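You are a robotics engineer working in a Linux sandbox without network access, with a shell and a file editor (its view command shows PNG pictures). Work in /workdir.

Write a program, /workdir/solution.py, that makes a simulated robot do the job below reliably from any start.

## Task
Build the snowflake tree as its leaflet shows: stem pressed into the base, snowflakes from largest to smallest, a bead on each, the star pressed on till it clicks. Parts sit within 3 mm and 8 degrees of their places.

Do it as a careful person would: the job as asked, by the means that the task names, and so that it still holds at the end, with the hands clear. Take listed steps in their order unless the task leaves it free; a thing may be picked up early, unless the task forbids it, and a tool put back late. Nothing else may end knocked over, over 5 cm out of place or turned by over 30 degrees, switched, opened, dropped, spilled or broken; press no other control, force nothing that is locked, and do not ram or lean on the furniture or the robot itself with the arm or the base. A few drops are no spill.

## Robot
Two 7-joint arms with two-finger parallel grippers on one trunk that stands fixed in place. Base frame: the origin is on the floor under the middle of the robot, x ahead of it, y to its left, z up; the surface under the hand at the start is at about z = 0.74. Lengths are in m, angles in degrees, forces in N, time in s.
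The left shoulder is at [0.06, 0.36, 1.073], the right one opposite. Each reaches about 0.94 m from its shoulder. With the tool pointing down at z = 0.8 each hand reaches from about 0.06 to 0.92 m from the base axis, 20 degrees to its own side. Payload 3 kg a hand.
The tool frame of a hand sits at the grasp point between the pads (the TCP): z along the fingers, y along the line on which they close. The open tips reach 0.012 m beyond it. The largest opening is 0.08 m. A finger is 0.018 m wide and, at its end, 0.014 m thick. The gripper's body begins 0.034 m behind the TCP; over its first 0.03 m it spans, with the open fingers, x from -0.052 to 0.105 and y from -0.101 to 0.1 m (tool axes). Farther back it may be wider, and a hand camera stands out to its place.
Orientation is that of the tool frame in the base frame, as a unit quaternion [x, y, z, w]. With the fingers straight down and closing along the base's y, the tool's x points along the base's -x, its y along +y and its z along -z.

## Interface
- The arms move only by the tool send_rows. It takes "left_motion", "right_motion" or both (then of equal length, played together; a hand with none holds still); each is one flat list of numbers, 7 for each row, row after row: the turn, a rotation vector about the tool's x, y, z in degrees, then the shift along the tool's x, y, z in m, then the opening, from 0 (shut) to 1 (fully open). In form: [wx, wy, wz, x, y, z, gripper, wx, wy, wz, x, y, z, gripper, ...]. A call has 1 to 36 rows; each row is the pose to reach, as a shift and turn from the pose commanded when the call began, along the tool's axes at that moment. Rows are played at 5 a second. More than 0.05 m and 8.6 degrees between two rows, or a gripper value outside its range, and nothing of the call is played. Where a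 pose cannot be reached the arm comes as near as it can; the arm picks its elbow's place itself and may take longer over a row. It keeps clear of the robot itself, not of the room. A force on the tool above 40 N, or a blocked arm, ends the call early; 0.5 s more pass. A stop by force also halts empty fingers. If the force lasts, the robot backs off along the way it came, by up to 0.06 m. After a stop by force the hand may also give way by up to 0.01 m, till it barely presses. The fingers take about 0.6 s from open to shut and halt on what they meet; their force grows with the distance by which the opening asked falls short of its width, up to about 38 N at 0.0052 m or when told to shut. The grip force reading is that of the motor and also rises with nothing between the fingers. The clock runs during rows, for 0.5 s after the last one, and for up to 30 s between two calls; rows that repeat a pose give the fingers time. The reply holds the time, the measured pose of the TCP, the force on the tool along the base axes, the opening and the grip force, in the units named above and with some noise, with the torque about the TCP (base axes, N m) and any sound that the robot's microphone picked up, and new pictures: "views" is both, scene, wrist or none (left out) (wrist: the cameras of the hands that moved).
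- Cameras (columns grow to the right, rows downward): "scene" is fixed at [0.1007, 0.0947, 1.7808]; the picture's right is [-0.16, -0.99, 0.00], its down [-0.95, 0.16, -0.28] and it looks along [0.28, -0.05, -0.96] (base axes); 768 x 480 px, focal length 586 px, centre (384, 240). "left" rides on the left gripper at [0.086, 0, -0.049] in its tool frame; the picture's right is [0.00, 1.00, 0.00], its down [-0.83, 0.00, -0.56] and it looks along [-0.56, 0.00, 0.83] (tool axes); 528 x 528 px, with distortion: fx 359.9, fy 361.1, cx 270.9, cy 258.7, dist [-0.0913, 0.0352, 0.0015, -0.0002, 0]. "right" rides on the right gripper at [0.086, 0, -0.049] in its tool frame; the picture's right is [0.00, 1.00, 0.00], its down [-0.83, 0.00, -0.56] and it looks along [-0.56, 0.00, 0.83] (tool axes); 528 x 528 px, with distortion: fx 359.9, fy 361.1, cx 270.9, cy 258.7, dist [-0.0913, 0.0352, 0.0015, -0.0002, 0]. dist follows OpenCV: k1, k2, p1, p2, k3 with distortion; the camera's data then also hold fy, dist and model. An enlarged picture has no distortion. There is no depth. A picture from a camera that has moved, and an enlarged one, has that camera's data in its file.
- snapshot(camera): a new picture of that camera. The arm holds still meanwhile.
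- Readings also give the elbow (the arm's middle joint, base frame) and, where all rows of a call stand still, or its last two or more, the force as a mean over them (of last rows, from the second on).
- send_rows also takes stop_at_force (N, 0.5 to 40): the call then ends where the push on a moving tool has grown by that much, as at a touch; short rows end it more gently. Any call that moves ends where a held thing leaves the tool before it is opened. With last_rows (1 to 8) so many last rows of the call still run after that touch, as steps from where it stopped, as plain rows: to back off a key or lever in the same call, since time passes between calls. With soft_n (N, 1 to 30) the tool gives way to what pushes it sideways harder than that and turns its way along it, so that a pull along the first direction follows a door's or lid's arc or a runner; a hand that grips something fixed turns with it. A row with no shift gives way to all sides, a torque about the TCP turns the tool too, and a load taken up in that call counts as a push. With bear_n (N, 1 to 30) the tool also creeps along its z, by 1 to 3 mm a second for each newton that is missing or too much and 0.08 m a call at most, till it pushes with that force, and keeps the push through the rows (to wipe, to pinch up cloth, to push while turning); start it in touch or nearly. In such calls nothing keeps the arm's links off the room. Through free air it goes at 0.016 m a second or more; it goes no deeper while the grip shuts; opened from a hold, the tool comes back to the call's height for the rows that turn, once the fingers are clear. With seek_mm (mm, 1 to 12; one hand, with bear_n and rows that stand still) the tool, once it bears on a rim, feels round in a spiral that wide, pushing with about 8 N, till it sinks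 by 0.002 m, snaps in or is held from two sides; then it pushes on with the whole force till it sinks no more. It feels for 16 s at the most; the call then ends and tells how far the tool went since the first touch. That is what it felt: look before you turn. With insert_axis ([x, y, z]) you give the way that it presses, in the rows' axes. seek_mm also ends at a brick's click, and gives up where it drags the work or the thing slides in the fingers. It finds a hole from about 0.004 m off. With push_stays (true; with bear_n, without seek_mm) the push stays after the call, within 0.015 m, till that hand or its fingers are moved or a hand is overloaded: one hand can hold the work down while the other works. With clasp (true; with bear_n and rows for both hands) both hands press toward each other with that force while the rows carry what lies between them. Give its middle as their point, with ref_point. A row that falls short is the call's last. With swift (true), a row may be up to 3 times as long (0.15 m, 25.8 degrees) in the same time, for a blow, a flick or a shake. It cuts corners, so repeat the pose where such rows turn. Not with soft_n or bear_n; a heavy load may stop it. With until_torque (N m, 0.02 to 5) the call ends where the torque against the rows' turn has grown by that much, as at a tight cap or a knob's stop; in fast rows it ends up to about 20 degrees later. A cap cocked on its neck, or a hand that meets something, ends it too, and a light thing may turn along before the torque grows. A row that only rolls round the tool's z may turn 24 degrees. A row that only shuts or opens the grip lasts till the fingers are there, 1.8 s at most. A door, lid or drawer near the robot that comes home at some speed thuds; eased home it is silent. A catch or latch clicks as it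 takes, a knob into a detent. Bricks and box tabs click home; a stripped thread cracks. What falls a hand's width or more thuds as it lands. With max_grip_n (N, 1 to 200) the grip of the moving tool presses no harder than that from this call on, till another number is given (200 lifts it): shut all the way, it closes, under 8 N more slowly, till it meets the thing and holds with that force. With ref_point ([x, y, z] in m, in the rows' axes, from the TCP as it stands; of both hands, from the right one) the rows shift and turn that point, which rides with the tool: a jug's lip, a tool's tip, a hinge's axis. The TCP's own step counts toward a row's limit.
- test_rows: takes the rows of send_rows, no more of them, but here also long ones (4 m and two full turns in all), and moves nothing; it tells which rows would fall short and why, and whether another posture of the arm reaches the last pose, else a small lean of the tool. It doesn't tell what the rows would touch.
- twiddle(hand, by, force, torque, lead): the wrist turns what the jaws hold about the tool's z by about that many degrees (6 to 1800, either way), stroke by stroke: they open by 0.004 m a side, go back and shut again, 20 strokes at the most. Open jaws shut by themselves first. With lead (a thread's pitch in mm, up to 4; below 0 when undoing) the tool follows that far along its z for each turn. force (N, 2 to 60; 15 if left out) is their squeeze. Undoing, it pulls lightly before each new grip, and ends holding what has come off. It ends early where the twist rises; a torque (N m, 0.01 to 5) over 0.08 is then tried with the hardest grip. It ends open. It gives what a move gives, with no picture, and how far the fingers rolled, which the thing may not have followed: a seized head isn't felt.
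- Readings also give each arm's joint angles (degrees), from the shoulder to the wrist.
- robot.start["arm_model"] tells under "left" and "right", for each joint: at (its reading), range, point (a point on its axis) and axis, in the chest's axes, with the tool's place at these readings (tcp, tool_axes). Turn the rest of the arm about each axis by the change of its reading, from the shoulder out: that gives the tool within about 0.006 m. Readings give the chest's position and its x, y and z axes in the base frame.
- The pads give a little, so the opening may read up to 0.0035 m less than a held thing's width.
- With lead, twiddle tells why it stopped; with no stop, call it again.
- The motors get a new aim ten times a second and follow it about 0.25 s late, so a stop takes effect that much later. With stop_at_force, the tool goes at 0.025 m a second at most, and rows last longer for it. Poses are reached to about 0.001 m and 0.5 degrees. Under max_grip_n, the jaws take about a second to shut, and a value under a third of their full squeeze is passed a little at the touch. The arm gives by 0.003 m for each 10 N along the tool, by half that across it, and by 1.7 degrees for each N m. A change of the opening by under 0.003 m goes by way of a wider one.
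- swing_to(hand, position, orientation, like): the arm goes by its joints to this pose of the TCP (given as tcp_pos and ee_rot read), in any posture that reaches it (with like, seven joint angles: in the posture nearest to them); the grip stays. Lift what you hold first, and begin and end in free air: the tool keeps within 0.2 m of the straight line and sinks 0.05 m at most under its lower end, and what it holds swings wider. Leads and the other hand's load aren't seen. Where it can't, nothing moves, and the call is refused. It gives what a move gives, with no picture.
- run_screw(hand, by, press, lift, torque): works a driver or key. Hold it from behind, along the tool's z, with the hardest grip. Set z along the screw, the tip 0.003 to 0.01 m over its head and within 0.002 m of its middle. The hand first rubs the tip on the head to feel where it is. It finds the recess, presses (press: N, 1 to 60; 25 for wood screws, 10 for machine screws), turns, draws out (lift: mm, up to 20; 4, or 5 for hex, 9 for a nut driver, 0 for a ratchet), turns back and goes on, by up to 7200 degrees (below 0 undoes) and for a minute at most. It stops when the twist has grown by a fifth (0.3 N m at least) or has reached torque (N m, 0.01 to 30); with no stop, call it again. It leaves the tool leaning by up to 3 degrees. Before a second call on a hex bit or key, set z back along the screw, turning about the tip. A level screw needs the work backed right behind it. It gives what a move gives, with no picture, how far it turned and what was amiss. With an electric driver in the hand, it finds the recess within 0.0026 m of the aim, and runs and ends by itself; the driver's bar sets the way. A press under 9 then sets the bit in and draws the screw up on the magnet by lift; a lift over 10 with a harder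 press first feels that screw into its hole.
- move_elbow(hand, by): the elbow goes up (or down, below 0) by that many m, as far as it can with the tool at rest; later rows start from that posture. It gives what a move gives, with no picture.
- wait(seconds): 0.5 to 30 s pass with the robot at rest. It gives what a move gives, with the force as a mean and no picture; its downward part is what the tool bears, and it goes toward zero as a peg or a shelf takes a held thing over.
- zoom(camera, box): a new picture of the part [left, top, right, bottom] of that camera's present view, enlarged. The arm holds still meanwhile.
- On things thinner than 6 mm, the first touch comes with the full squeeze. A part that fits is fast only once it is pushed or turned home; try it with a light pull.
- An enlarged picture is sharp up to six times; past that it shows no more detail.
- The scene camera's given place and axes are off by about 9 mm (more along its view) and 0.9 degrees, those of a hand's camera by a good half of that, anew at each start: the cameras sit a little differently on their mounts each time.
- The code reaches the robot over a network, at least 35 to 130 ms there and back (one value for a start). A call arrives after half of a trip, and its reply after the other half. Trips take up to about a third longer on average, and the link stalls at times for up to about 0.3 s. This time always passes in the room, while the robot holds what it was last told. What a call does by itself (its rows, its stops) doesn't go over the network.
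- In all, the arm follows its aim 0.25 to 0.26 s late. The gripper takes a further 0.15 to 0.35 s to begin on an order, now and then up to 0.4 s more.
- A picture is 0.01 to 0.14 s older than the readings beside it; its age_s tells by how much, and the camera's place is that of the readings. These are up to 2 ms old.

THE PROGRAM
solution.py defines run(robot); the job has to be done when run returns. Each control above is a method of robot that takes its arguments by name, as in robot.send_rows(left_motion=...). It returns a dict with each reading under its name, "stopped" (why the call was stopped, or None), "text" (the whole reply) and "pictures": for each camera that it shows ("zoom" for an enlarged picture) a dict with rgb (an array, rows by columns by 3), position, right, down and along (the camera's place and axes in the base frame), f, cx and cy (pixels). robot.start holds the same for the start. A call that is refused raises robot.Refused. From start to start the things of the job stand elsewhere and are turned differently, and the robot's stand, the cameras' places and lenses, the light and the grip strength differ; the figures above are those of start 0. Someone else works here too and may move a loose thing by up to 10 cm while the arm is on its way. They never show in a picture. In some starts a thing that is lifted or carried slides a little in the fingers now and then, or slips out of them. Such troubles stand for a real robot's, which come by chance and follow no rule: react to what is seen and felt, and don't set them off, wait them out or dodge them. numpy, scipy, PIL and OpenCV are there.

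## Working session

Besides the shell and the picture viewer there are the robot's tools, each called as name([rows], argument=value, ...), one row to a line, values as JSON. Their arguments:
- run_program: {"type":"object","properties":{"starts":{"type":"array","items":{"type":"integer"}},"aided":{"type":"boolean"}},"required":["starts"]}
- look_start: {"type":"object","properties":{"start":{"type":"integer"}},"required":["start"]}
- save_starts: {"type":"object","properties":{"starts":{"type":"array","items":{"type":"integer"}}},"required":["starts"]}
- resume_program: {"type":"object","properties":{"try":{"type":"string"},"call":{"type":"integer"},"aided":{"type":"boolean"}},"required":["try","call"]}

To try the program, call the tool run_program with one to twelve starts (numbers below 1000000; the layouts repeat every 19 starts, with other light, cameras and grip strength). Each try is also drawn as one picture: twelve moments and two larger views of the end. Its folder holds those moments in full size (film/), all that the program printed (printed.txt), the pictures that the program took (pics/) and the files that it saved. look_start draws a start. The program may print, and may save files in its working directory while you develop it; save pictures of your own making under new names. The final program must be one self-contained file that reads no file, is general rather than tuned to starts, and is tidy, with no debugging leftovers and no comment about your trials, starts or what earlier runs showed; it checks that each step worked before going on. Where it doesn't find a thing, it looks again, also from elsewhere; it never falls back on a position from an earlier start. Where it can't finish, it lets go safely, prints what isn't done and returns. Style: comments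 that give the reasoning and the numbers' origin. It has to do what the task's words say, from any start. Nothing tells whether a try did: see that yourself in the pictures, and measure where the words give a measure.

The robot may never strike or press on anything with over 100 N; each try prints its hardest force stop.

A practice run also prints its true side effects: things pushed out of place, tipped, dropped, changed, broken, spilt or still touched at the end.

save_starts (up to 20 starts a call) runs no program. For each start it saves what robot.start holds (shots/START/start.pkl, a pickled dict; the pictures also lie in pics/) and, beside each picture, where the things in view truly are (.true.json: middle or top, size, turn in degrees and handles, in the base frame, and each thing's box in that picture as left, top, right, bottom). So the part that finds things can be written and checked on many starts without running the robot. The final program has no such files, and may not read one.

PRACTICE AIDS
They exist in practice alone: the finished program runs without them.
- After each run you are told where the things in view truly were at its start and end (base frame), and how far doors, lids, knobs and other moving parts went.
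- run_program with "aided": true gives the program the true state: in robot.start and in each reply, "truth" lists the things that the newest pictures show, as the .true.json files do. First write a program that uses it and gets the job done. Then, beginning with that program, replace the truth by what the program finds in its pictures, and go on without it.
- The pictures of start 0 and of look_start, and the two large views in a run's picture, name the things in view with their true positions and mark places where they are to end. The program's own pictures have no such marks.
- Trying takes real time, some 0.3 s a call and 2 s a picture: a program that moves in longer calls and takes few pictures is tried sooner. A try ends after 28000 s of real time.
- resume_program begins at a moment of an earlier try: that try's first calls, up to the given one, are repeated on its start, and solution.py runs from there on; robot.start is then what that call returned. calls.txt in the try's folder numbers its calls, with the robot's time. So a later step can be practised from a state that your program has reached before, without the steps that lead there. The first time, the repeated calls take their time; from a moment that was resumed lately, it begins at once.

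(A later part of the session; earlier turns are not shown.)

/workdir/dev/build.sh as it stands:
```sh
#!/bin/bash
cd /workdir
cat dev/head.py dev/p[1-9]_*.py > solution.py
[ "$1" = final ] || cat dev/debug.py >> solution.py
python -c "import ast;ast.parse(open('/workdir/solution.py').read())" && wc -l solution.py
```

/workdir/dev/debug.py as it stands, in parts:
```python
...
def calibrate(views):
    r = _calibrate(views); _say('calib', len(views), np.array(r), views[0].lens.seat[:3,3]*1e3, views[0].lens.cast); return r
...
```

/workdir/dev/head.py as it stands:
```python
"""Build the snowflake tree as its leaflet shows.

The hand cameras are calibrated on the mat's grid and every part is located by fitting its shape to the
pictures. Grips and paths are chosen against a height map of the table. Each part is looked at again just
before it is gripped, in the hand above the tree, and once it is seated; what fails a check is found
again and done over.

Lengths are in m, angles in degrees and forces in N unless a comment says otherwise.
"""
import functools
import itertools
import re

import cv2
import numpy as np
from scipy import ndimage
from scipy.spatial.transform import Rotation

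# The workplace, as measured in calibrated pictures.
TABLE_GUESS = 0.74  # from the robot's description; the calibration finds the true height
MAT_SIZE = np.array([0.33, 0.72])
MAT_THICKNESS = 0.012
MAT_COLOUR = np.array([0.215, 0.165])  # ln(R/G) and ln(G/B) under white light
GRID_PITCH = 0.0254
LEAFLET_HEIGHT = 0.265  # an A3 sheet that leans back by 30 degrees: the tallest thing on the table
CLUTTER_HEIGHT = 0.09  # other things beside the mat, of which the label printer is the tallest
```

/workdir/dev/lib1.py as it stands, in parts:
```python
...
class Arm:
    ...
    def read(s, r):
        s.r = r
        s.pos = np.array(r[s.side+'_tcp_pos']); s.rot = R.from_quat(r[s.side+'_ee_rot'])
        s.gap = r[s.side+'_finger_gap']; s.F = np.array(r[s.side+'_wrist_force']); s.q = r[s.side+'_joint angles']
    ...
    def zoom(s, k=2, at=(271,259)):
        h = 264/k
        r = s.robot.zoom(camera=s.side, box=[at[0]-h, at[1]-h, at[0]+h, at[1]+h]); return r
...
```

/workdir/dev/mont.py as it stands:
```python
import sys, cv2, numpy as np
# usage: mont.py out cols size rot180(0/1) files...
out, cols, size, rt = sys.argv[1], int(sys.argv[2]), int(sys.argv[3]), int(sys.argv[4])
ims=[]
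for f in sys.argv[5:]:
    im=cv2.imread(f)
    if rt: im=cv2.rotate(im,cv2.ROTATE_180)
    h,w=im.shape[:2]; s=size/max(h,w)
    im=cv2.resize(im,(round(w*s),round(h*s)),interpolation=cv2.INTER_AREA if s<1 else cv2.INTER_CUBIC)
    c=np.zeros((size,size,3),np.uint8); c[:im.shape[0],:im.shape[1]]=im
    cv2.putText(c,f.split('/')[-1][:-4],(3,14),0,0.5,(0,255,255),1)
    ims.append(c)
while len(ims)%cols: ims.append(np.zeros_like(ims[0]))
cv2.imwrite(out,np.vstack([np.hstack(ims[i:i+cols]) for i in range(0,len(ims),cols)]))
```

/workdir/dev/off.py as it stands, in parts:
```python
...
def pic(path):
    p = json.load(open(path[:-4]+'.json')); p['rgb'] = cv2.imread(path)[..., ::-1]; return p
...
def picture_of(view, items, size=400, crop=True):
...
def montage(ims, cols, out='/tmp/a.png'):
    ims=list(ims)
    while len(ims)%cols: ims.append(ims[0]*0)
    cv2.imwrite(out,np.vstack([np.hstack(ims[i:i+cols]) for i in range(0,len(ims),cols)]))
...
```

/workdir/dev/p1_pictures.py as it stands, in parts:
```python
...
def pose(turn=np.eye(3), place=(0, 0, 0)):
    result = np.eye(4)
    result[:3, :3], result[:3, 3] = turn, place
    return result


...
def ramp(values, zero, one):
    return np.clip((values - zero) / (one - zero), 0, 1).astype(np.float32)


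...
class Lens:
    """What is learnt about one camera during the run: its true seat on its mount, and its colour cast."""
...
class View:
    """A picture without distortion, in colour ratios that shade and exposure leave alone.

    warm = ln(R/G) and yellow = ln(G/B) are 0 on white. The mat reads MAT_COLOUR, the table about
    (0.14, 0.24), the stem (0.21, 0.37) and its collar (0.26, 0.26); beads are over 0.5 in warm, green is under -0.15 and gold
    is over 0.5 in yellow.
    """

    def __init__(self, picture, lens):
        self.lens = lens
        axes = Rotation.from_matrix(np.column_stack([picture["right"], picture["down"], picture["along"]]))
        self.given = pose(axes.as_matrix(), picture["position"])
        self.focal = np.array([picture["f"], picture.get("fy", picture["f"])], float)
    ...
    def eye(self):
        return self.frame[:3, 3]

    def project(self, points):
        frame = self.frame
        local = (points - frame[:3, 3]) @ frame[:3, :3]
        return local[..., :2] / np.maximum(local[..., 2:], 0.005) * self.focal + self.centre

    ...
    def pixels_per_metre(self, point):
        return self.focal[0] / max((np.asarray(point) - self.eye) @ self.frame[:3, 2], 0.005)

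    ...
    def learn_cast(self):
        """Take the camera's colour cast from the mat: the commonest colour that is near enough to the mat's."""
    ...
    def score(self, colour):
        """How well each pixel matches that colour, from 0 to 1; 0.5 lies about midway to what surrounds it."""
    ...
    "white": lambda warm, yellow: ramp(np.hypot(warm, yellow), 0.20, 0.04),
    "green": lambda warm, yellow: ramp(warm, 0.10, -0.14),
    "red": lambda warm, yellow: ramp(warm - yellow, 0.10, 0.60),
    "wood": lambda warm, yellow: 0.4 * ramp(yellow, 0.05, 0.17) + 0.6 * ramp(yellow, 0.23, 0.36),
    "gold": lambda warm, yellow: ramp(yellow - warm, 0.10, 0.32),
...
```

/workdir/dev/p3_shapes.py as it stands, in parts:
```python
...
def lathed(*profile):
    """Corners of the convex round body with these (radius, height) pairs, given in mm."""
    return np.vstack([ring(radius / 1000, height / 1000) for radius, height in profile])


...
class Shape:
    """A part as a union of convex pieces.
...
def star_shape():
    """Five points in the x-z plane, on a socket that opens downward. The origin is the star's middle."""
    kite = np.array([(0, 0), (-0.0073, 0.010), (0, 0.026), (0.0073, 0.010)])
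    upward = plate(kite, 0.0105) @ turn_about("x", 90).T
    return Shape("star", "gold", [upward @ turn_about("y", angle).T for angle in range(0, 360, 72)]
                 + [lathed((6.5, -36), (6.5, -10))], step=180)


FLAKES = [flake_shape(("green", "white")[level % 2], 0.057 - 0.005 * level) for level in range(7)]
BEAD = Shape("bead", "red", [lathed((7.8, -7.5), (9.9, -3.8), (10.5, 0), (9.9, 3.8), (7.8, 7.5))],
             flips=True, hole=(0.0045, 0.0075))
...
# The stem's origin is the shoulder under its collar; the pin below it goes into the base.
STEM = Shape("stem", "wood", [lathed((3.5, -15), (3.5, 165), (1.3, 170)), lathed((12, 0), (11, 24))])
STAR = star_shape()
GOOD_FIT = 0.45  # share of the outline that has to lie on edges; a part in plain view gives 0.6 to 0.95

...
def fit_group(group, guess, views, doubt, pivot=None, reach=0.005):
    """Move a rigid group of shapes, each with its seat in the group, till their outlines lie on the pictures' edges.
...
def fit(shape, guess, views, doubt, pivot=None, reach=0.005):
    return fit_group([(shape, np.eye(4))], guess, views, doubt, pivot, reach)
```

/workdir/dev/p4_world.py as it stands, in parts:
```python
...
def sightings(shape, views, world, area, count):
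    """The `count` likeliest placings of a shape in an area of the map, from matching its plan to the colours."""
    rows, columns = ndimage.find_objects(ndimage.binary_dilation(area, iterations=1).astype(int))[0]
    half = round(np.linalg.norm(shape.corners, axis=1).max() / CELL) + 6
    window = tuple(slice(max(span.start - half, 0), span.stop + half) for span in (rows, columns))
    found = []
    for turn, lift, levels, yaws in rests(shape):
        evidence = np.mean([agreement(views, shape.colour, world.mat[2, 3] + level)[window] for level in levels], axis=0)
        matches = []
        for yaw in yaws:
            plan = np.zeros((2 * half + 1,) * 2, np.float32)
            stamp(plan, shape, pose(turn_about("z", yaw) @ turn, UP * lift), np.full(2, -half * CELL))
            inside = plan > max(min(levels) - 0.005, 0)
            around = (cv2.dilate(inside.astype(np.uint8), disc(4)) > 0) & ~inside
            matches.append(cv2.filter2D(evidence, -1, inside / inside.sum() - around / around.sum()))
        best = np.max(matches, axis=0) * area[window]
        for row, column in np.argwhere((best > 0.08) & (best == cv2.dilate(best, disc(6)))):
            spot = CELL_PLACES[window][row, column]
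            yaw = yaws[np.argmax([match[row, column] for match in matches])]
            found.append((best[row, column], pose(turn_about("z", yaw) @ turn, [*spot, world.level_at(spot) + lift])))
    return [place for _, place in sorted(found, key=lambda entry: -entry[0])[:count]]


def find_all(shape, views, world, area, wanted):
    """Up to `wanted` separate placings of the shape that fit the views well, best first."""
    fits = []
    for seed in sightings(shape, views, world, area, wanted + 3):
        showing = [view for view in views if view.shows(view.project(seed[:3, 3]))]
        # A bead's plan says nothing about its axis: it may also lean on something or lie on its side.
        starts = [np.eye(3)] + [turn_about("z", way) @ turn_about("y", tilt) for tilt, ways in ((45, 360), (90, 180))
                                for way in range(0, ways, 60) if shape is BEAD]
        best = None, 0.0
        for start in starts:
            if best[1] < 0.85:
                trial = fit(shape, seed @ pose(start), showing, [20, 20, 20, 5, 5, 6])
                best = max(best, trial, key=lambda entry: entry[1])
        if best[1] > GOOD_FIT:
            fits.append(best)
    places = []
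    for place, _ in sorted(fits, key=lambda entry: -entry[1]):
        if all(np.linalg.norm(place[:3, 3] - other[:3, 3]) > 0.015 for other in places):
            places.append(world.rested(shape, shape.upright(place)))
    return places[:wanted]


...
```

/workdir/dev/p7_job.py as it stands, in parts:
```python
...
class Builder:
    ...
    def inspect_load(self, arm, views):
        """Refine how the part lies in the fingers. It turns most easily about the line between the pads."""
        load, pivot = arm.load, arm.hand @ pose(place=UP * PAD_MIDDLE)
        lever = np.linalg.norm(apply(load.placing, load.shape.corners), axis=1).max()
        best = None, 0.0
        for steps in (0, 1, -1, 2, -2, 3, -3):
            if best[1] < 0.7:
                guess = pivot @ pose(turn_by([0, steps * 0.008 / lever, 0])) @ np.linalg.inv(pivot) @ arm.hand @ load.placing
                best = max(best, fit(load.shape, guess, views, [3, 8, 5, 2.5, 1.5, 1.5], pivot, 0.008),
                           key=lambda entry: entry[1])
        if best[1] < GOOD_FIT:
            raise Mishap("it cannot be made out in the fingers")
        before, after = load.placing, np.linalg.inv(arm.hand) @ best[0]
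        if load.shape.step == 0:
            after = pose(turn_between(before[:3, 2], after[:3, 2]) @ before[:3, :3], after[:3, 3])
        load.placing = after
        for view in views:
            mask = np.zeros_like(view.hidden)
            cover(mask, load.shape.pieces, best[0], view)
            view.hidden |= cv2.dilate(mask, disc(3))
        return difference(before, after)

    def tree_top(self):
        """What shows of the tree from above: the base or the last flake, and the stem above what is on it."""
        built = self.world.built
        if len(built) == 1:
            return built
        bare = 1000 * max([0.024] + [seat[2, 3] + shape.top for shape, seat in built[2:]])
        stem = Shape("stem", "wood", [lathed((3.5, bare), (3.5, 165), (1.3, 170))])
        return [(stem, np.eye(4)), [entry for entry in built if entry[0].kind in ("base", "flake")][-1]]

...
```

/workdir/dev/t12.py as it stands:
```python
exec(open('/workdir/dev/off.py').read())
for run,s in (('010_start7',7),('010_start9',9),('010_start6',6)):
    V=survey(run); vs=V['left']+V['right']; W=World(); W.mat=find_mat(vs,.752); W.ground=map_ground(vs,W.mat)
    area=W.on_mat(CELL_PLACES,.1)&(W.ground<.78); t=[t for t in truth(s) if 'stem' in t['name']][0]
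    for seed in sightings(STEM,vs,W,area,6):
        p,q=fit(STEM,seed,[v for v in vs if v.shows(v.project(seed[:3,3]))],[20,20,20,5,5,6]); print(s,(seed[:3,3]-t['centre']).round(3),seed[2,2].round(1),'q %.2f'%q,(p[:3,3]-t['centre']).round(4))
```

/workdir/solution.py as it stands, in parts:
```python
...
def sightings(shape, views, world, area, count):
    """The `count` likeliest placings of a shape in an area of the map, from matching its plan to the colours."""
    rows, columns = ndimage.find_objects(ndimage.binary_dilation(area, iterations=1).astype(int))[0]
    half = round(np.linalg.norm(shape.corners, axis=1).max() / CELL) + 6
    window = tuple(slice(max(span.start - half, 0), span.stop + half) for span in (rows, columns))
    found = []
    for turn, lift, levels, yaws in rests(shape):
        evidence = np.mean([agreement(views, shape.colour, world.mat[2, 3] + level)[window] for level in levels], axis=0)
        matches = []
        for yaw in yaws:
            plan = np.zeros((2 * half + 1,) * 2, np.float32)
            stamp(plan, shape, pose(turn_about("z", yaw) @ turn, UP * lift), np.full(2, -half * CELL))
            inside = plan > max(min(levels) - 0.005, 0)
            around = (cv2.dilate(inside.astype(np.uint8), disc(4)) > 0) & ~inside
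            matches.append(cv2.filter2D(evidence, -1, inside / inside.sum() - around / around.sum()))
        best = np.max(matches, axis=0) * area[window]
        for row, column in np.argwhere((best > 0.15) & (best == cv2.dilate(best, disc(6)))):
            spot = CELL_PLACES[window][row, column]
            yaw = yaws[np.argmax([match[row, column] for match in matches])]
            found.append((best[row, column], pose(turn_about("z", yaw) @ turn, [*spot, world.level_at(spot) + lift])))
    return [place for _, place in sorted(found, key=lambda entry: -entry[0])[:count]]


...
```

```bash
cd /workdir && python - <<'E'
p='dev/p1_pictures.py'
s=open(p).read()
s=s.replace('0.4 * ramp(yellow, 0.05, 0.17) + 0.6 * ramp(yellow, 0.23, 0.36)','ramp(warm + yellow, 0.41, 0.52) * ramp(warm, 0.45, 0.33)')
open(p,'w').write(s)
E
sed -i "s/,('010_start6',6)//" dev/t12.py; python dev/t12.py; cat > /tmp/c.py <<'E'
exec(open('/workdir/dev/off.py').read())
fs=sorted(glob.glob('runs/012_start0/pics/*_zoom*.png'))[:3]+['runs/012_start0/pics/057_left.png']
ims=[]
for f in fs:
    L=Lens(); L.cast=np.array([.0575,.1025 if 'zoom' in f else .0675]); v=View(pic(f),L); ims.append(cv2.resize((v.score('wood')*255).astype(np.uint8),(380,380)))
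montage(ims,4)
E
python /tmp/c.py; dev/build.sh
```

```text
7 [ 0.    -0.    -0.077] 1.0 q 0.67 [ 0.0005  0.0006 -0.0782]
7 [-0.12  -0.032 -0.081] -0.1 q 0.08 [-0.1195 -0.0317 -0.0763]
7 [-0.12  -0.062 -0.081] -0.1 q 0.08 [-0.1187 -0.0607 -0.0766]
7 [ 0.002  0.018 -0.081] -0.1 q 0.09 [ 0.0024  0.0162 -0.0827]
7 [-0.206  0.412 -0.089] 1.0 q 0.04 [-0.2079  0.4133 -0.0907]
7 [ 0.08  -0.22  -0.093] -0.1 q 0.05 [ 0.0794 -0.2191 -0.0956]
9 [ 0.     0.    -0.077] 1.0 q 0.54 [ 0.0022  0.0005 -0.0792]
9 [ 0.088 -0.22  -0.093] -0.1 q 0.09 [ 0.0904 -0.2177 -0.0959]
9 [-0.12  -0.032 -0.081] -0.1 q 0.08 [-0.1194 -0.0314 -0.0764]
9 [ 0.112 -0.274 -0.093] -0.1 q 0.09 [ 0.1112 -0.2743 -0.0931]
9 [-0.12  -0.062 -0.081] -0.1 q 0.08 [-0.1174 -0.0604 -0.0765]
9 [ 0.01   0.02  -0.081] -0.1 q 0.11 [ 0.0108  0.0178 -0.0806]
1529 solution.py
```

View /tmp/a.png

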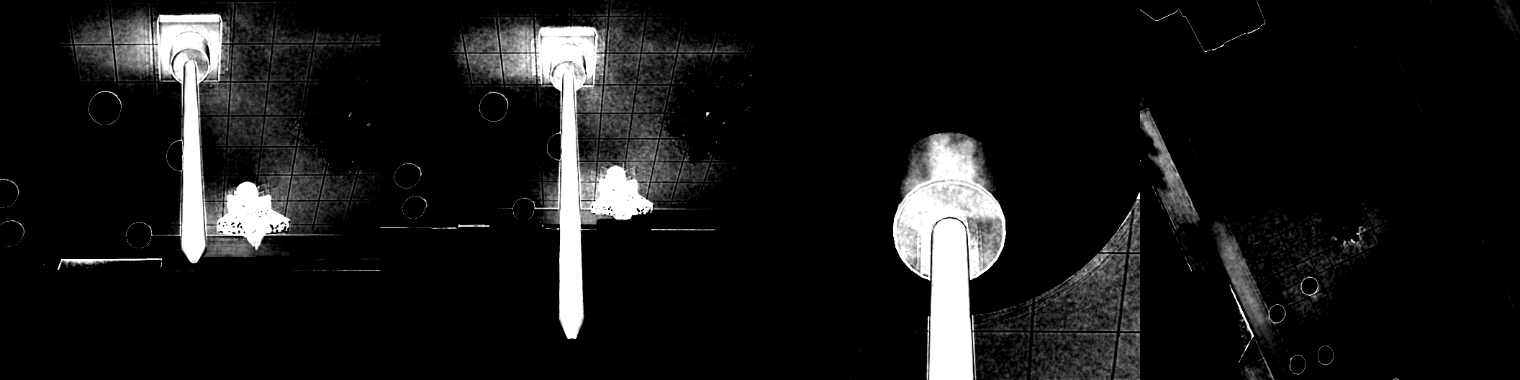

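```bash
cd /workdir && python - <<'E'
p='dev/p1_pictures.py'
s=open(p).read()
s=s.replace('ramp(warm + yellow, 0.41, 0.52) * ramp(warm, 0.45, 0.33)','ramp(yellow, 0.23, 0.36)')
s=s.replace('''    "green": lambda''','''    "tinted": lambda warm, yellow: ramp(np.hypot(warm, yellow), 0.04, 0.30),
    "green": lambda''')
s=s.replace('(0.14, 0.24), the stem (0.21, 0.37) and its collar (0.26, 0.26); beads','(0.14, 0.24) and the stem (0.22, 0.38); beads')
open(p,'w').write(s)
p='dev/p4_world.py'
s=open(p).read()
s=s.replace('best > 0.08','best > 0.15')
open(p,'w').write(s)
p='dev/p3_shapes.py'
s=open(p).read()
s=s.replace('''STAR = star_shape()
''','''# The collar is as brown as the mat, but stands out while it is held over the white base.
STEM_OVER_BASE = [(bare_stem(0.024), np.eye(4)), (Shape("stem", "tinted", STEM.pieces[1:]), np.eye(4))]
STAR = star_shape()
''')
s=s.replace('''FLAKES = [flake''','''def bare_stem(lowest):
    """The stem from that height up."""
    return Shape("stem", "wood", [lathed((3.5, 1000 * lowest), (3.5, 165), (1.3, 170))])


FLAKES = [flake''')
s=s.replace('[lathed((3.5, -15), (3.5, 165), (1.3, 170)), lathed((12, 0), (11, 24))]','bare_stem(-0.015).pieces + [lathed((12, 0), (11, 24))]')
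open(p,'w').write(s)
p='dev/p7_job.py'
s=open(p).read()
s=s.replace('''best = max(best, fit(load.shape, guess, views,''','''best = max(best, fit_group(group, guess, views,''')
s=s.replace('''        best = None, 0.0
        for steps in''','''        group = STEM_OVER_BASE if load.shape is STEM else [(load.shape, np.eye(4))]
        best = None, 0.0
        for steps in''')
s=s.replace('''        bare = 1000 * max([0.024] + [seat[2, 3] + shape.top for shape, seat in built[2:]])
        stem = Shape("stem", "wood", [lathed((3.5, bare), (3.5, 165), (1.3, 170))])
''','''        stem = bare_stem(max([0.024] + [seat[2, 3] + shape.top for shape, seat in built[2:]]))
''')
open(p,'w').write(s)
E
python dev/t12.py | grep " 1.0 q 0.[4-9]"; dev/build.sh
```

```text
7 [ 0.    -0.    -0.077] 1.0 q 0.73 [ 0.0003  0.0003 -0.0786]
9 [ 0.     0.    -0.077] 1.0 q 0.57 [ 0.0018  0.0003 -0.0789]
1537 solution.py
```

run_program(starts=[0], aided=true)

```text
start 0: the program ran to its end; ended at 638 s after 338 calls; force stops 0; side effects: none; picture: runs/013_start0/film.png
truly, at the start (base frame, m): huge green snowflake middle [0.535, 0.3, 0.766], turned -90.0 degrees; red wooden bead middle [0.337, 0.014, 0.759], turned -91.0 degrees; large white snowflake middle [0.54, -0.255, 0.766], turned -67.0 degrees; red wooden bead middle [0.293, -0.088, 0.759], turned 1.0 degrees; large green snowflake middle [0.39, 0.29, 0.766], turned -44.0 degrees; red wooden bead middle [0.409, -0.073, 0.759], turned 118.0 degrees; medium white snowflake middle [0.4, -0.25, 0.766], turned -21.0 degrees; red wooden bead middle [0.371, -0.124, 0.759], turned -174.0 degrees; medium green snowflake middle [0.55, 0.165, 0.766], turned 2.0 degrees; red wooden bead middle [0.358, 0.113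, 0.759], turned -2.0 degrees; small white snowflake middle [0.555, -0.125, 0.766], turned 25.0 degrees; red wooden bead middle [0.295, 0.019, 0.759], turned 50.0 degrees; small green snowflake middle [0.44, 0.17, 0.766], turned 48.0 degrees; red wooden bead middle [0.299, 0.097, 0.759], turned 59.0 degrees; tree stem middle [0.45, -0.13, 0.845], turned -90.0 degrees; gold star topper middle [0.335, -0.175, 0.783], turned -90.0 degrees
truly, at the end (base frame, m): huge green snowflake middle [0.491, 0.02, 0.8], turned -90.0 degrees; red wooden bead middle [0.492, 0.02, 0.829], turned -90.0 degrees; large white snowflake middle [0.492, 0.019, 0.819], turned -60.0 degrees; red wooden bead middle [0.293, -0.088, 0.759], turned 1.0 degrees; large green snowflake middle [0.39, 0.29, 0.766], turned -44.0 degrees; red wooden bead middle [0.491, 0.02, 0.81], turned 123.0 degrees; medium white snowflake middle [0.4, -0.25, 0.766], turned -21.0 degrees; red wooden bead middle [0.371, -0.124, 0.759], turned -174.0 degrees; medium green snowflake middle [0.55, 0.165, 0.766], turned 2.0 degrees; red wooden bead middle [0.358, 0.113, 0.759], turned -2.0 degrees; small white snowflake middle [0.555, -0.125, 0.766], turned 25.0 degrees; red wooden bead middle [0.295, 0.019, 0.759], turned 50.0 degrees; small green snowflake middle [0.44, 0.17, 0.766], turned 48.0 degrees; red wooden bead middle [0.299, 0.097, 0.759], turned 59.0 degrees; tree stem middle [0.492, 0.019, 0.852], turned -86.0 degrees; gold star topper middle [0.335, -0.175, 0.783], turned -90.0 degrees
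flake 3: the right hand did not get to where it was sent (None)
flake 3: the right hand did not get to where it was sent (None)
flake 3: the right hand did not get to where it was sent (None)
flake 3: the right hand did not get to where it was sent (None)
flake 3: the right hand did not get to where it was sent (None)
flake 3: the right hand did not get to where it was sent (None)
Stopped, because flake 3 would not go on. Not done: flake 3, bead 3, flake 4, bead 4, flake 5, bead 5, flake 6, bead 6, flake 7, bead 7, star.
```

```bash
cd /workdir && tail -n +27 runs/013_start0/log.txt | cut -c1-200 | head -90
```

```text
[59 118s]   choose bead left [ 0.371 -0.124  0.765] head -165 tilt 0 cpu 0.4
[60 118s]   choose stem right [ 0.45  -0.129  0.919] head 0 tilt 0 cpu 0.3
[60 118s] pick ['stem']
[64 133s]   fit001 inspect stem q 0.79 d [-1.  -0.  -0.1] 3.7 deg tilt 0.1 ERR [-0.5  0.7 -0.3] yaw -0.0 truetilt 0
[70 140s]   fit002 inspect stem q 0.83 d [-0.7 -0.2 -0.3] 3.0 deg tilt 0.3 ERR [-0.9  0.6 -0.4] yaw 0.0 truetilt 0
[72 144s] press_home ['stem']
[74 147s]   fit003 inspect_load stem q 0.96 d [ 1.2  0.6 -0.5] 1.2 deg tilt 0.3 ERR [-0.9  0.9 -1. ] yaw -0.0 truetilt 0
[74 147s]   fit004 inspect_tree base q 0.99 d [-0.2 -0.1  0.2] 0.0 deg tilt 0.0 
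[79 151s]   fit005 inspect_load stem q 0.96 d [-0.  -0.1 -0.3] 1.3 deg tilt 0.3 ERR [-0.4  0.3 -1.7] yaw 0.0 truetilt 0
[82 154s]   fit006 inspect_load stem q 0.96 d [ 0.   0.2 -0.2] 1.4 deg tilt 0.2 ERR [-0.8  0.6 -1.4] yaw 0.0 truetilt 0
[82 154s]   bring [0.49  0.02  0.926] head 3 tilt 1 fall 0.000 cpu 0.7
[83 158s]     send_rows right {'stop_at_force': 4} [0.4894, 0.0197, 0.9337] [-0.1, -0.2, -3.2] 0.006 stopped in row 15 (right hand): the force on the tool changed by as much as was asked; the commande
[84 162s]     send_rows right {'stop_at_force': 16} [0.4904, 0.0207, 0.9263] [-0.4, -0.5, 8.6] 0.006 None heard: snap
[85 164s]     send_rows right {'stop_at_force': 16} [0.4898, 0.0207, 0.9252] [1.0, -0.1, 0.7] 0.006 stopped in row 5 (right hand): the force on the tool changed by as much as was asked; the commanded 
[90 174s]   choose flake 1 left [0.516 0.269 0.771] head 60 tilt 0 cpu 0.3
[90 174s] pick ['flake 1']
[93 179s]   fit007 inspect flake q 0.98 d [ 0.  -0.1  0.2] 0.1 deg tilt 0.1 ERR [-0.1  1.  -0.5] yaw 0.2 truetilt 0
[99 187s]   fit008 inspect flake q 0.99 d [-0.3  0.1  0.2] 0.1 deg tilt 0.1 ERR [-0.3  1.  -0.5] yaw 0.1 truetilt 0
[101 191s] thread ['flake 1']
[103 195s]   fit009 inspect_load flake q 0.98 d [-0.   0.2  0.6] 1.8 deg tilt 1.8 ERR [-0.4  0.7 -0.3] yaw -0.2 truetilt 2
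[103 195s]   fit010 inspect_tree stem q 0.64 d [1.2 2.  0. ] 0.0 deg tilt 0.0 ERR [ 1.1  1.6 -1.2] yaw -0.0 truetilt 0
[108 200s]   fit011 inspect_load flake q 0.98 d [ 0.1 -0.1  0.2] 0.0 deg tilt 0.7 ERR [-0.2  1.  -0.3] yaw 0.2 truetilt 1
[108 200s]   bring [ 0.473 -0.01   0.805] head 60 tilt 2 fall 0.066 cpu 0.5
[110 202s]   fit012 inspect_load flake q 0.99 d [-0.1  0.1 -0.2] 0.1 deg tilt 0.1 ERR [-0.6  0.9 -0.9] yaw 0.2 truetilt 0
[114 211s]   fit013 is_seated flake q 0.86 d [-0.2 -0.6  0.7] 0.4 deg tilt 0.2 ERR [-0.1  1.1 -0. ] yaw -0.2 truetilt 1
[114 211s]   fit014 inspect_tree stem q 0.84 d [-0.2 -0.6 -0. ] 0.1 deg tilt 0.1 ERR [-0.1  0.2 -1.2] yaw 0.0 truetilt 1
[115 211s]   choose bead left [ 0.405 -0.074  0.768] head 15 tilt 34 cpu 1.4
[115 211s] pick ['bead 1']
[118 220s]   fit015 inspect bead q 1.00 d [-0.1  0.8  0.2] 0.7 deg tilt 0.7 ERR [ 0.1  1.2 -0. ] yaw 0.0 truetilt 0
[128 231s]   fit016 inspect bead q 0.94 d [-0.1 -0.  -0.2] 2.4 deg tilt 2.2 ERR [ 0.   1.1 -0.4] yaw 0.0 truetilt 0
[130 235s] thread ['bead 1']
[132 239s]   fit017 inspect_load bead q 0.89 d [-1.4  0.1 -0.6] 8.5 deg tilt 7.4 ERR [-1.3  1.  -3.5] yaw -0.0 truetilt 9
[132 239s]   fit018 inspect_tree stem q 0.85 d [ 0.2 -0.1  0. ] 0.1 deg tilt 0.1 ERR [ 0.   0.  -1.2] yaw 0.0 truetilt 1
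[138 245s]   fit019 inspect_load bead q 0.88 d [-0.1 -0.   1. ] 1.0 deg tilt 1.4 ERR [-1.2  0.7 -2.6] yaw 0.0 truetilt 4
[138 245s]   bring [0.489 0.019 0.818] head 20 tilt 39 fall 0.003 cpu 0.6
[140 248s]   fit020 inspect_load bead q 0.88 d [-0.2  0.4  0.4] 0.4 deg tilt 0.3 ERR [-0.9  1.6 -1.5] yaw 0.0 truetilt 5
[145 260s]   fit021 is_seated bead q 0.82 d [ 0.1 -0.9 -2.6] 5.4 deg tilt 5.4 ERR [ 0.2  1.  -3.8] yaw 0.0 truetilt 1
[145 260s]   fit022 inspect_tree stem q 0.79 d [ 0.7 -0.7  0.1] 0.3 deg tilt 0.3 ERR [-0.3  0.8 -1.1] yaw 0.0 truetilt 1
[148 268s]   choose flake 2 right [ 0.573 -0.241  0.771] head -157 tilt 0 cpu 0.2
[148 268s] pick ['flake 2']
[151 275s]   fit023 inspect flake q 0.99 d [-0.  -0.4  0.3] 0.1 deg tilt 0.1 ERR [ 0.5  0.3 -0.4] yaw 0.2 truetilt 0
[160 285s]   fit024 inspect flake q 0.99 d [-0.4 -0.2  0.2] 0.1 deg tilt 0.1 ERR [ 0.1  0.  -0.5] yaw 0.2 truetilt 0
[162 289s] thread ['flake 2']
[164 293s]   fit025 inspect_load flake q 0.79 d [0.2 0.  0.4] 0.2 deg tilt 0.1 ERR [0.7 0.3 0.2] yaw 0.6 truetilt 0
[164 293s]   fit026 inspect_tree stem q 0.46 d [ 0.8 -1.8 -0. ] 0.1 deg tilt 0.1 ERR [ 0.7 -0.7 -1.2] yaw -0.0 truetilt 1
[169 298s]   fit027 inspect_load flake q 0.79 d [ 0.2 -0.3 -0.2] 0.1 deg tilt 0.1 ERR [ 0.7 -0.6  0.1] yaw 0.2 truetilt 0
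[169 298s]   bring [0.523 0.038 0.824] head -149 tilt 0 fall 0.046 cpu 0.6
[171 300s]   fit028 inspect_load flake q 0.79 d [-0.4  0.3  0.1] 0.1 deg tilt 0.2 ERR [ 0.2 -0.  -0.7] yaw 0.2 truetilt 0
[175 309s]   fit029 is_seated flake q 0.72 d [-0.8 -0.1  0.7] 1.1 deg tilt 1.1 ERR [-0.3  0.3  0. ] yaw 0.2 truetilt 1
[175 309s]   fit030 inspect_tree stem q 0.66 d [-0.6 -0.1  0.1] 0.3 deg tilt 0.3 ERR [ 0.2 -0.  -1.1] yaw -0.0 truetilt 1
[178 317s]   choose bead left [0.338 0.014 0.767] head 150 tilt 17 cpu 1.9
[178 317s] pick ['bead 2']
[182 325s]   fit031 inspect bead q 0.95 d [0.1 0.1 0.1] 1.4 deg tilt 1.3 ERR [ 0.2  0.4 -0.1] yaw 0.0 truetilt 0
[189 333s]   fit032 inspect bead q 0.69 d [ 0.2  0.2 -0.3] 0.9 deg tilt 0.9 ERR [ 0.4  0.6 -0.5] yaw -0.0 truetilt 0
[191 337s] thread ['bead 2']
[193 342s]   fit033 inspect_load bead q 0.89 d [ 1.3 -0.5  0.3] 5.5 deg tilt 4.9 ERR [ 1.6 -0.6 -2.4] yaw -0.0 truetilt 7
[193 342s]   fit034 inspect_tree stem q 0.80 d [ 1.4 -0.8  0. ] 0.1 deg tilt 0.1 ERR [ 1.4 -0.5 -1.2] yaw -0.0 truetilt 1
[198 346s]   fit035 inspect_load bead q 0.91 d [ 0.1  0.2 -0.3] 1.4 deg tilt 1.4 ERR [ 1.5 -0.4 -2.2] yaw -0.0 truetilt 3
[198 346s]   bring [0.492 0.018 0.836] head 149 tilt 20 fall 0.075 cpu 0.8
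[200 349s]   fit036 inspect_load bead q 0.89 d [-0.6 -0.  -0.2] 0.4 deg tilt 0.6 ERR [ 1.1 -0.2 -2.1] yaw -0.0 truetilt 2
[204 355s]   fit037 is_seated bead q 0.84 d [-0.4  1.2 -2. ] 3.9 deg tilt 3.9 ERR [ 0.9 -0.2 -3.2] yaw -0.0 truetilt 1
[204 355s]   fit038 inspect_tree stem q 0.81 d [-1.7  1.   0.1] 0.1 deg tilt 0.1 ERR [-0.4  0.4 -1.1] yaw -0.0 truetilt 1
[207 361s]   choose flake 3 right [0.358 0.298 0.771] head -14 tilt 0 cpu 0.3
[207 361s] pick ['flake 3']
[209 368s]     send_rows right {} [0.3709, 0.1288, 0.8963] [-0.2, 0.2, 0.1] 0.0654 None right hand out of reach, approached as far as the arm can: row 3 (row 3: joint 1 at its end (1 is at the shoulde
[209 368s] MISHAP in pick the right hand did not get to where it was sent (None)
[211 371s] search ['flake 3']
[226 400s]   found flake [0.3896 0.2906 0.7653] tilt 0 ERR [-0.4  0.6 -0.7] yaw 0.1 truetilt 0
[229 409s]   choose flake 3 right [0.358 0.298 0.771] head -14 tilt 0 cpu 0.4
[229 409s] pick ['flake 3']
[231 415s]     send_rows right {} [0.3713, 0.1288, 0.9011] [-1.0, -0.2, 0.3] 0.0748 None right hand out of reach, approached as far as the arm can: row 3 (row 3: joint 1 at its end (1 is at the should
[231 415s] MISHAP in pick the right hand did not get to where it was sent (None)
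[233 418s] search ['flake 3']
[248 446s]   found flake [0.3896 0.2907 0.7653] tilt 0 ERR [-0.4  0.7 -0.7] yaw 0.2 truetilt 0
[251 455s]   choose flake 3 right [0.358 0.299 0.771] head -14 tilt 0 cpu 0.4
[251 455s] pick ['flake 3']
[253 462s]     send_rows right {} [0.37, 0.1293, 0.8945] [-0.1, -0.1, -0.6] 0.08 None right hand out of reach, approached as far as the arm can: row 3 (row 3: joint 1 at its end (1 is at the shoulder)
[253 462s] MISHAP in pick the right hand did not get to where it was sent (None)
[255 464s] search ['flake 3']
[270 493s]   found flake [0.3896 0.291  0.7653] tilt 0 ERR [-0.4  1.  -0.7] yaw 0.1 truetilt 0
[273 501s]   choose flake 3 right [0.358 0.299 0.771] head -14 tilt 0 cpu 0.4
[273 501s] pick ['flake 3']
[275 508s]     send_rows right {} [0.3716, 0.1285, 0.9023] [-0.2, -0.4, 0.7] 0.08 None right hand out of reach, approached as far as the arm can: row 3 (row 3: joint 1 at its end (1 is at the shoulder
[275 508s] MISHAP in pick the right hand did not get to where it was sent (None)
[277 511s] search ['flake 3']
[292 539s]   found flake [0.3895 0.2906 0.7653] tilt 0 ERR [-0.5  0.6 -0.7] yaw 0.2 truetilt 0
[295 548s]   choose flake 3 right [0.358 0.298 0.771] head -14 tilt 0 cpu 0.4
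[295 548s] pick ['flake 3']
[297 554s]     send_rows right {} [0.3725, 0.1291, 0.8951] [-0.5, -0.8, -0.1] 0.08 None right hand out of reach, approached as far as the arm can: row 3 (row 3: joint 1 at its end (1 is at the shoulde
[297 554s] MISHAP in pick the right hand did not get to where it was sent (None)
```

```bash
cd /workdir && python - <<'E'
import pickle,numpy as np
np.set_printoptions(precision=3,suppress=True,linewidth=160)
s=pickle.load(open('shots/0/start.pkl','rb'))
for side in ('left','right'):
    m=s['arm_model'][side]
    for i in range(7): print(side,i+1,m['at'][i],m['range'][i],m['point'][i],m['axis'][i])
    print(m['tcp'],m['tool_axes'])
E
grep -n "out of reach" runs/013_start0/log.txt | head -1; sed -n 205,210p runs/013_start0/calls.txt
```

```text
left 1 3.18 [-164.0, 164.0] [0.06, 0.36, 0.0] [0.0, 0.0, -1.0]
left 2 -16.04 [-99.0, 99.0] [0.06, 0.36, 0.0] [0.0555, 0.9985, 0.0]
left 3 5.29 [-164.0, 164.0] [-0.0272, 0.3648, 0.3037] [0.2758, -0.0153, -0.9611]
left 4 131.84 [6.0, 174.0] [0.0513, 0.3529, 0.3264] [0.1436, 0.9893, 0.0254]
left 5 1.62 [-164.0, 164.0] [0.4292, 0.3004, 0.2331] [-0.8921, 0.1183, 0.4362]
left 6 64.15 [-33.0, 179.0] [0.4292, 0.3004, 0.2331] [0.1315, 0.9913, 0.0]
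left 7 7.58 [-209.0, 119.0] [0.5164, 0.2888, 0.1261] [0.0001, 0.0, 1.0]
[0.5164, 0.2888, 0.0261] [[-1.0, -0.0004, 0.0001], [-0.0004, 1.0, 0.0], [-0.0001, 0.0, -1.0]]
right 1 10.91 [-164.0, 164.0] [0.06, -0.36, 0.0] [0.0, 0.0, 1.0]
right 2 -3.63 [-99.0, 99.0] [0.06, -0.36, 0.0] [-0.1893, 0.9819, 0.0]
right 3 4.9 [-164.0, 164.0] [0.0404, -0.3638, 0.3154] [-0.0621, -0.012, 0.998]
right 4 129.99 [6.0, 174.0] [0.1196, -0.3413, 0.3206] [-0.2723, 0.9622, -0.0054]
right 5 0.38 [-164.0, 164.0] [0.4644, -0.2447, 0.1592] [0.7756, 0.2161, -0.5931]
right 6 53.62 [-33.0, 179.0] [0.4644, -0.2447, 0.1592] [-0.2684, 0.9633, 0.0]
right 7 15.54 [-209.0, 119.0] [0.5492, -0.2211, 0.0522] [0.0, 0.0, -1.0]
[0.5492, -0.2211, -0.0478] [[-1.0, -0.0006, 0.0], [-0.0006, 1.0, 0.0], [0.0, 0.0, -1.0]]
91:[209 368s]     send_rows right {} [0.3709, 0.1288, 0.8963] [-0.2, 0.2, 0.1] 0.0654 None right hand out of reach, approached as far as the arm can: row 3 (row 3: joint 1 at its end (1 is at the shoulder); short by 0.013 m and 1.0 degrees)
205 360.6 s send_rows
206 361.4 s send_rows
207 361.5 s test_rows
208 366.4 s send_rows
209 368.1 s send_rows
210 369.5 s send_rows
```

```bash
cd /workdir && python dev/mont.py /tmp/a.png 4 380 0 runs/013_start0/f0{09,10,13,14,17,20,21,22,25,26,33,37}.jpg
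```

```text
(no output)
```

View /tmp/a.png

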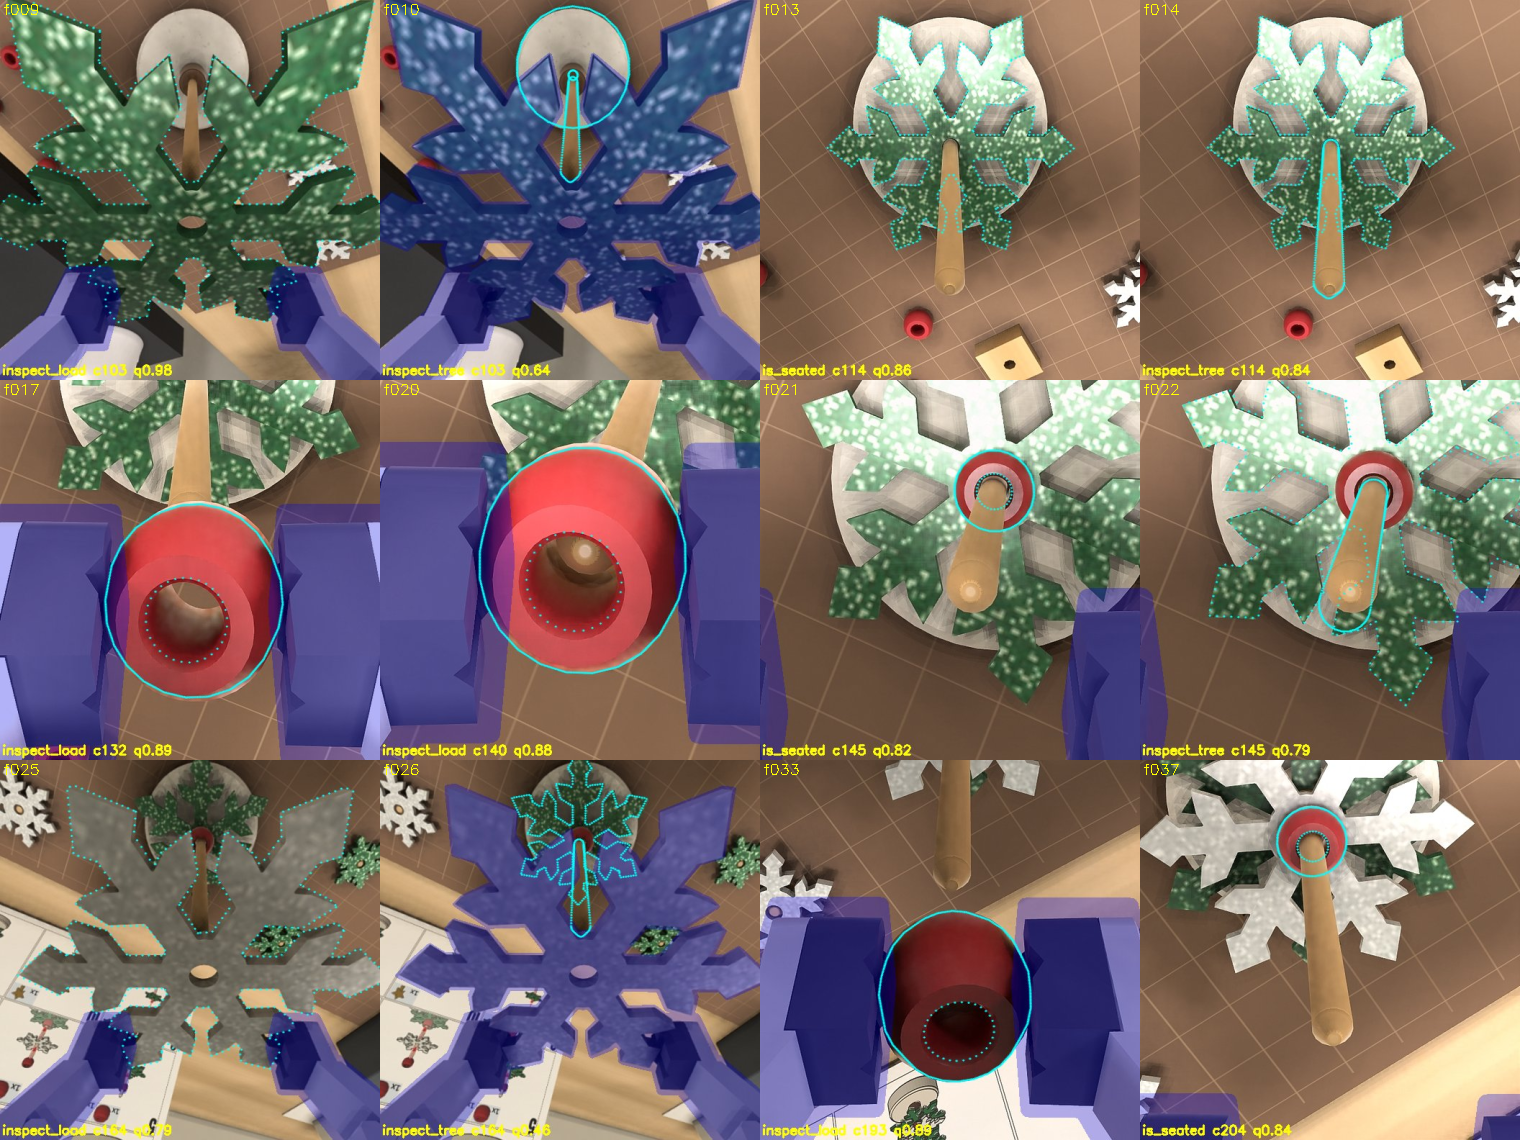

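```bash
cd /workdir && ls runs/013_start0/pics/*zoom.png | xargs -n1 basename | tr '\n' ' ' | cut -c1-600; cat > dev/t13.py <<'E'
exec(open('/workdir/dev/off.py').read())
import scipy.optimize as so
run='013_start0'; lens={}
for side in ('left','right'):
    fs = sorted(glob.glob(f'runs/{run}/pics/*_{side}.png'))[1:8]
    L=Lens(); vs=[View(pic(f),L) for f in fs]; vs[0].learn_cast(); print(calibrate(vs[1:])); lens[side]=L
zs=sorted(glob.glob(f'runs/{run}/pics/*zoom.png')); ims=[]; data=[]
for f in zs:
    v=View(pic(f),lens['left']); frac=(v.score('red')>.5).mean()
    for c in ([.409,-.073,.7592],[.337,.014,.7592]):
        p=v.project(np.array(c))
        if frac>.03 and abs(p-264).max()<60 and v.eye[2]<.9:
            pl,q=fit(BEAD,pose(place=c),[v],[.01,.01,.01,3,3,.01]); print(f[-12:],q,pl[:3,3],v.eye[2],v.pixels_per_metre(c)); ims.append(picture_of(v,[(BEAD,pl)],380,False)); data.append((v,pl))
montage(ims,4)
for prof in ([7.8,9.9,10.5],[7.6,9.7,10.3],[7.4,9.6,10.2],[7.3,9.75,10.5],[7.3,9.5,10.3],[7.3,9.8,10.3],[7.0,9.6,10.4]):
    a,b,c=prof; S=Shape('bead','red',[lathed((a,-7.5),(b,-3.8),(c,0),(b,3.8),(a,7.5))],flips=True,hole=(.0045,.0075))
    r=[fit(S,pl,[v],[.01,.01,.01,3,3,5]) for v,pl in data]
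    print(prof,[(round((p[2,3]-.7592)*1e3,1),round(q,2)) for p,q in r])
E
python dev/t13.py
```

```text
078_zoom.png 085_zoom.png 090_zoom.png 095_zoom.png 098_zoom.png 136_zoom.png 140_zoom.png 151_zoom.png 156_zoom.png 162_zoom.png 164_zoom.png 170_zoom.png 203_zoom.png 211_zoom.png 219_zoom.png 223_zoom.png 228_zoom.png 230_zoom.png 235_zoom.png 
(np.float64(0.7514667526454254), np.float64(0.13372484805198992), np.float64(0.9529914529914529))
(np.float64(0.7511416544271414), np.float64(0.1305617500524935), np.float64(0.9432624113475178))
140_zoom.png 1.0 [ 0.4092 -0.0718  0.7592] 0.89273434816094 10556.706323181908
151_zoom.png 0.9425742574257425 [ 0.4093 -0.0717  0.7592] 0.8556399412366764 13706.264554665218
211_zoom.png 0.9491094147582697 [0.337  0.0145 0.7592] 0.8765090677612267 10766.749426951015
219_zoom.png 0.6739562624254473 [0.3368 0.0149 0.7592] 0.8379031320406582 13456.759141367706
[7.8, 9.9, 10.5] [(np.float64(0.9), 1.0), (np.float64(-1.1), 0.94), (np.float64(-0.1), 0.96), (np.float64(-1.4), 0.7)]
[7.6, 9.7, 10.3] [(np.float64(3.1), 1.0), (np.float64(0.6), 0.95), (np.float64(1.7), 0.95), (np.float64(-0.3), 0.73)]
[7.4, 9.6, 10.2] [(np.float64(4.1), 1.0), (np.float64(1.4), 0.94), (np.float64(2.8), 0.96), (np.float64(0.6), 0.73)]
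[7.3, 9.75, 10.5] [(np.float64(1.9), 1.0), (np.float64(-0.4), 0.94), (np.float64(1.2), 0.96), (np.float64(0.5), 0.66)]
[7.3, 9.5, 10.3] [(np.float64(4.2), 1.0), (np.float64(1.6), 0.95), (np.float64(3.1), 0.96), (np.float64(1.1), 0.71)]
[7.3, 9.8, 10.3] [(np.float64(2.4), 1.0), (np.float64(0.1), 0.95), (np.float64(1.3), 0.95), (np.float64(0.4), 0.7)]
[7.0, 9.6, 10.4] [(np.float64(3.1), 1.0), (np.float64(0.8), 0.95), (np.float64(2.4), 0.96), (np.float64(1.6), 0.67)]
```

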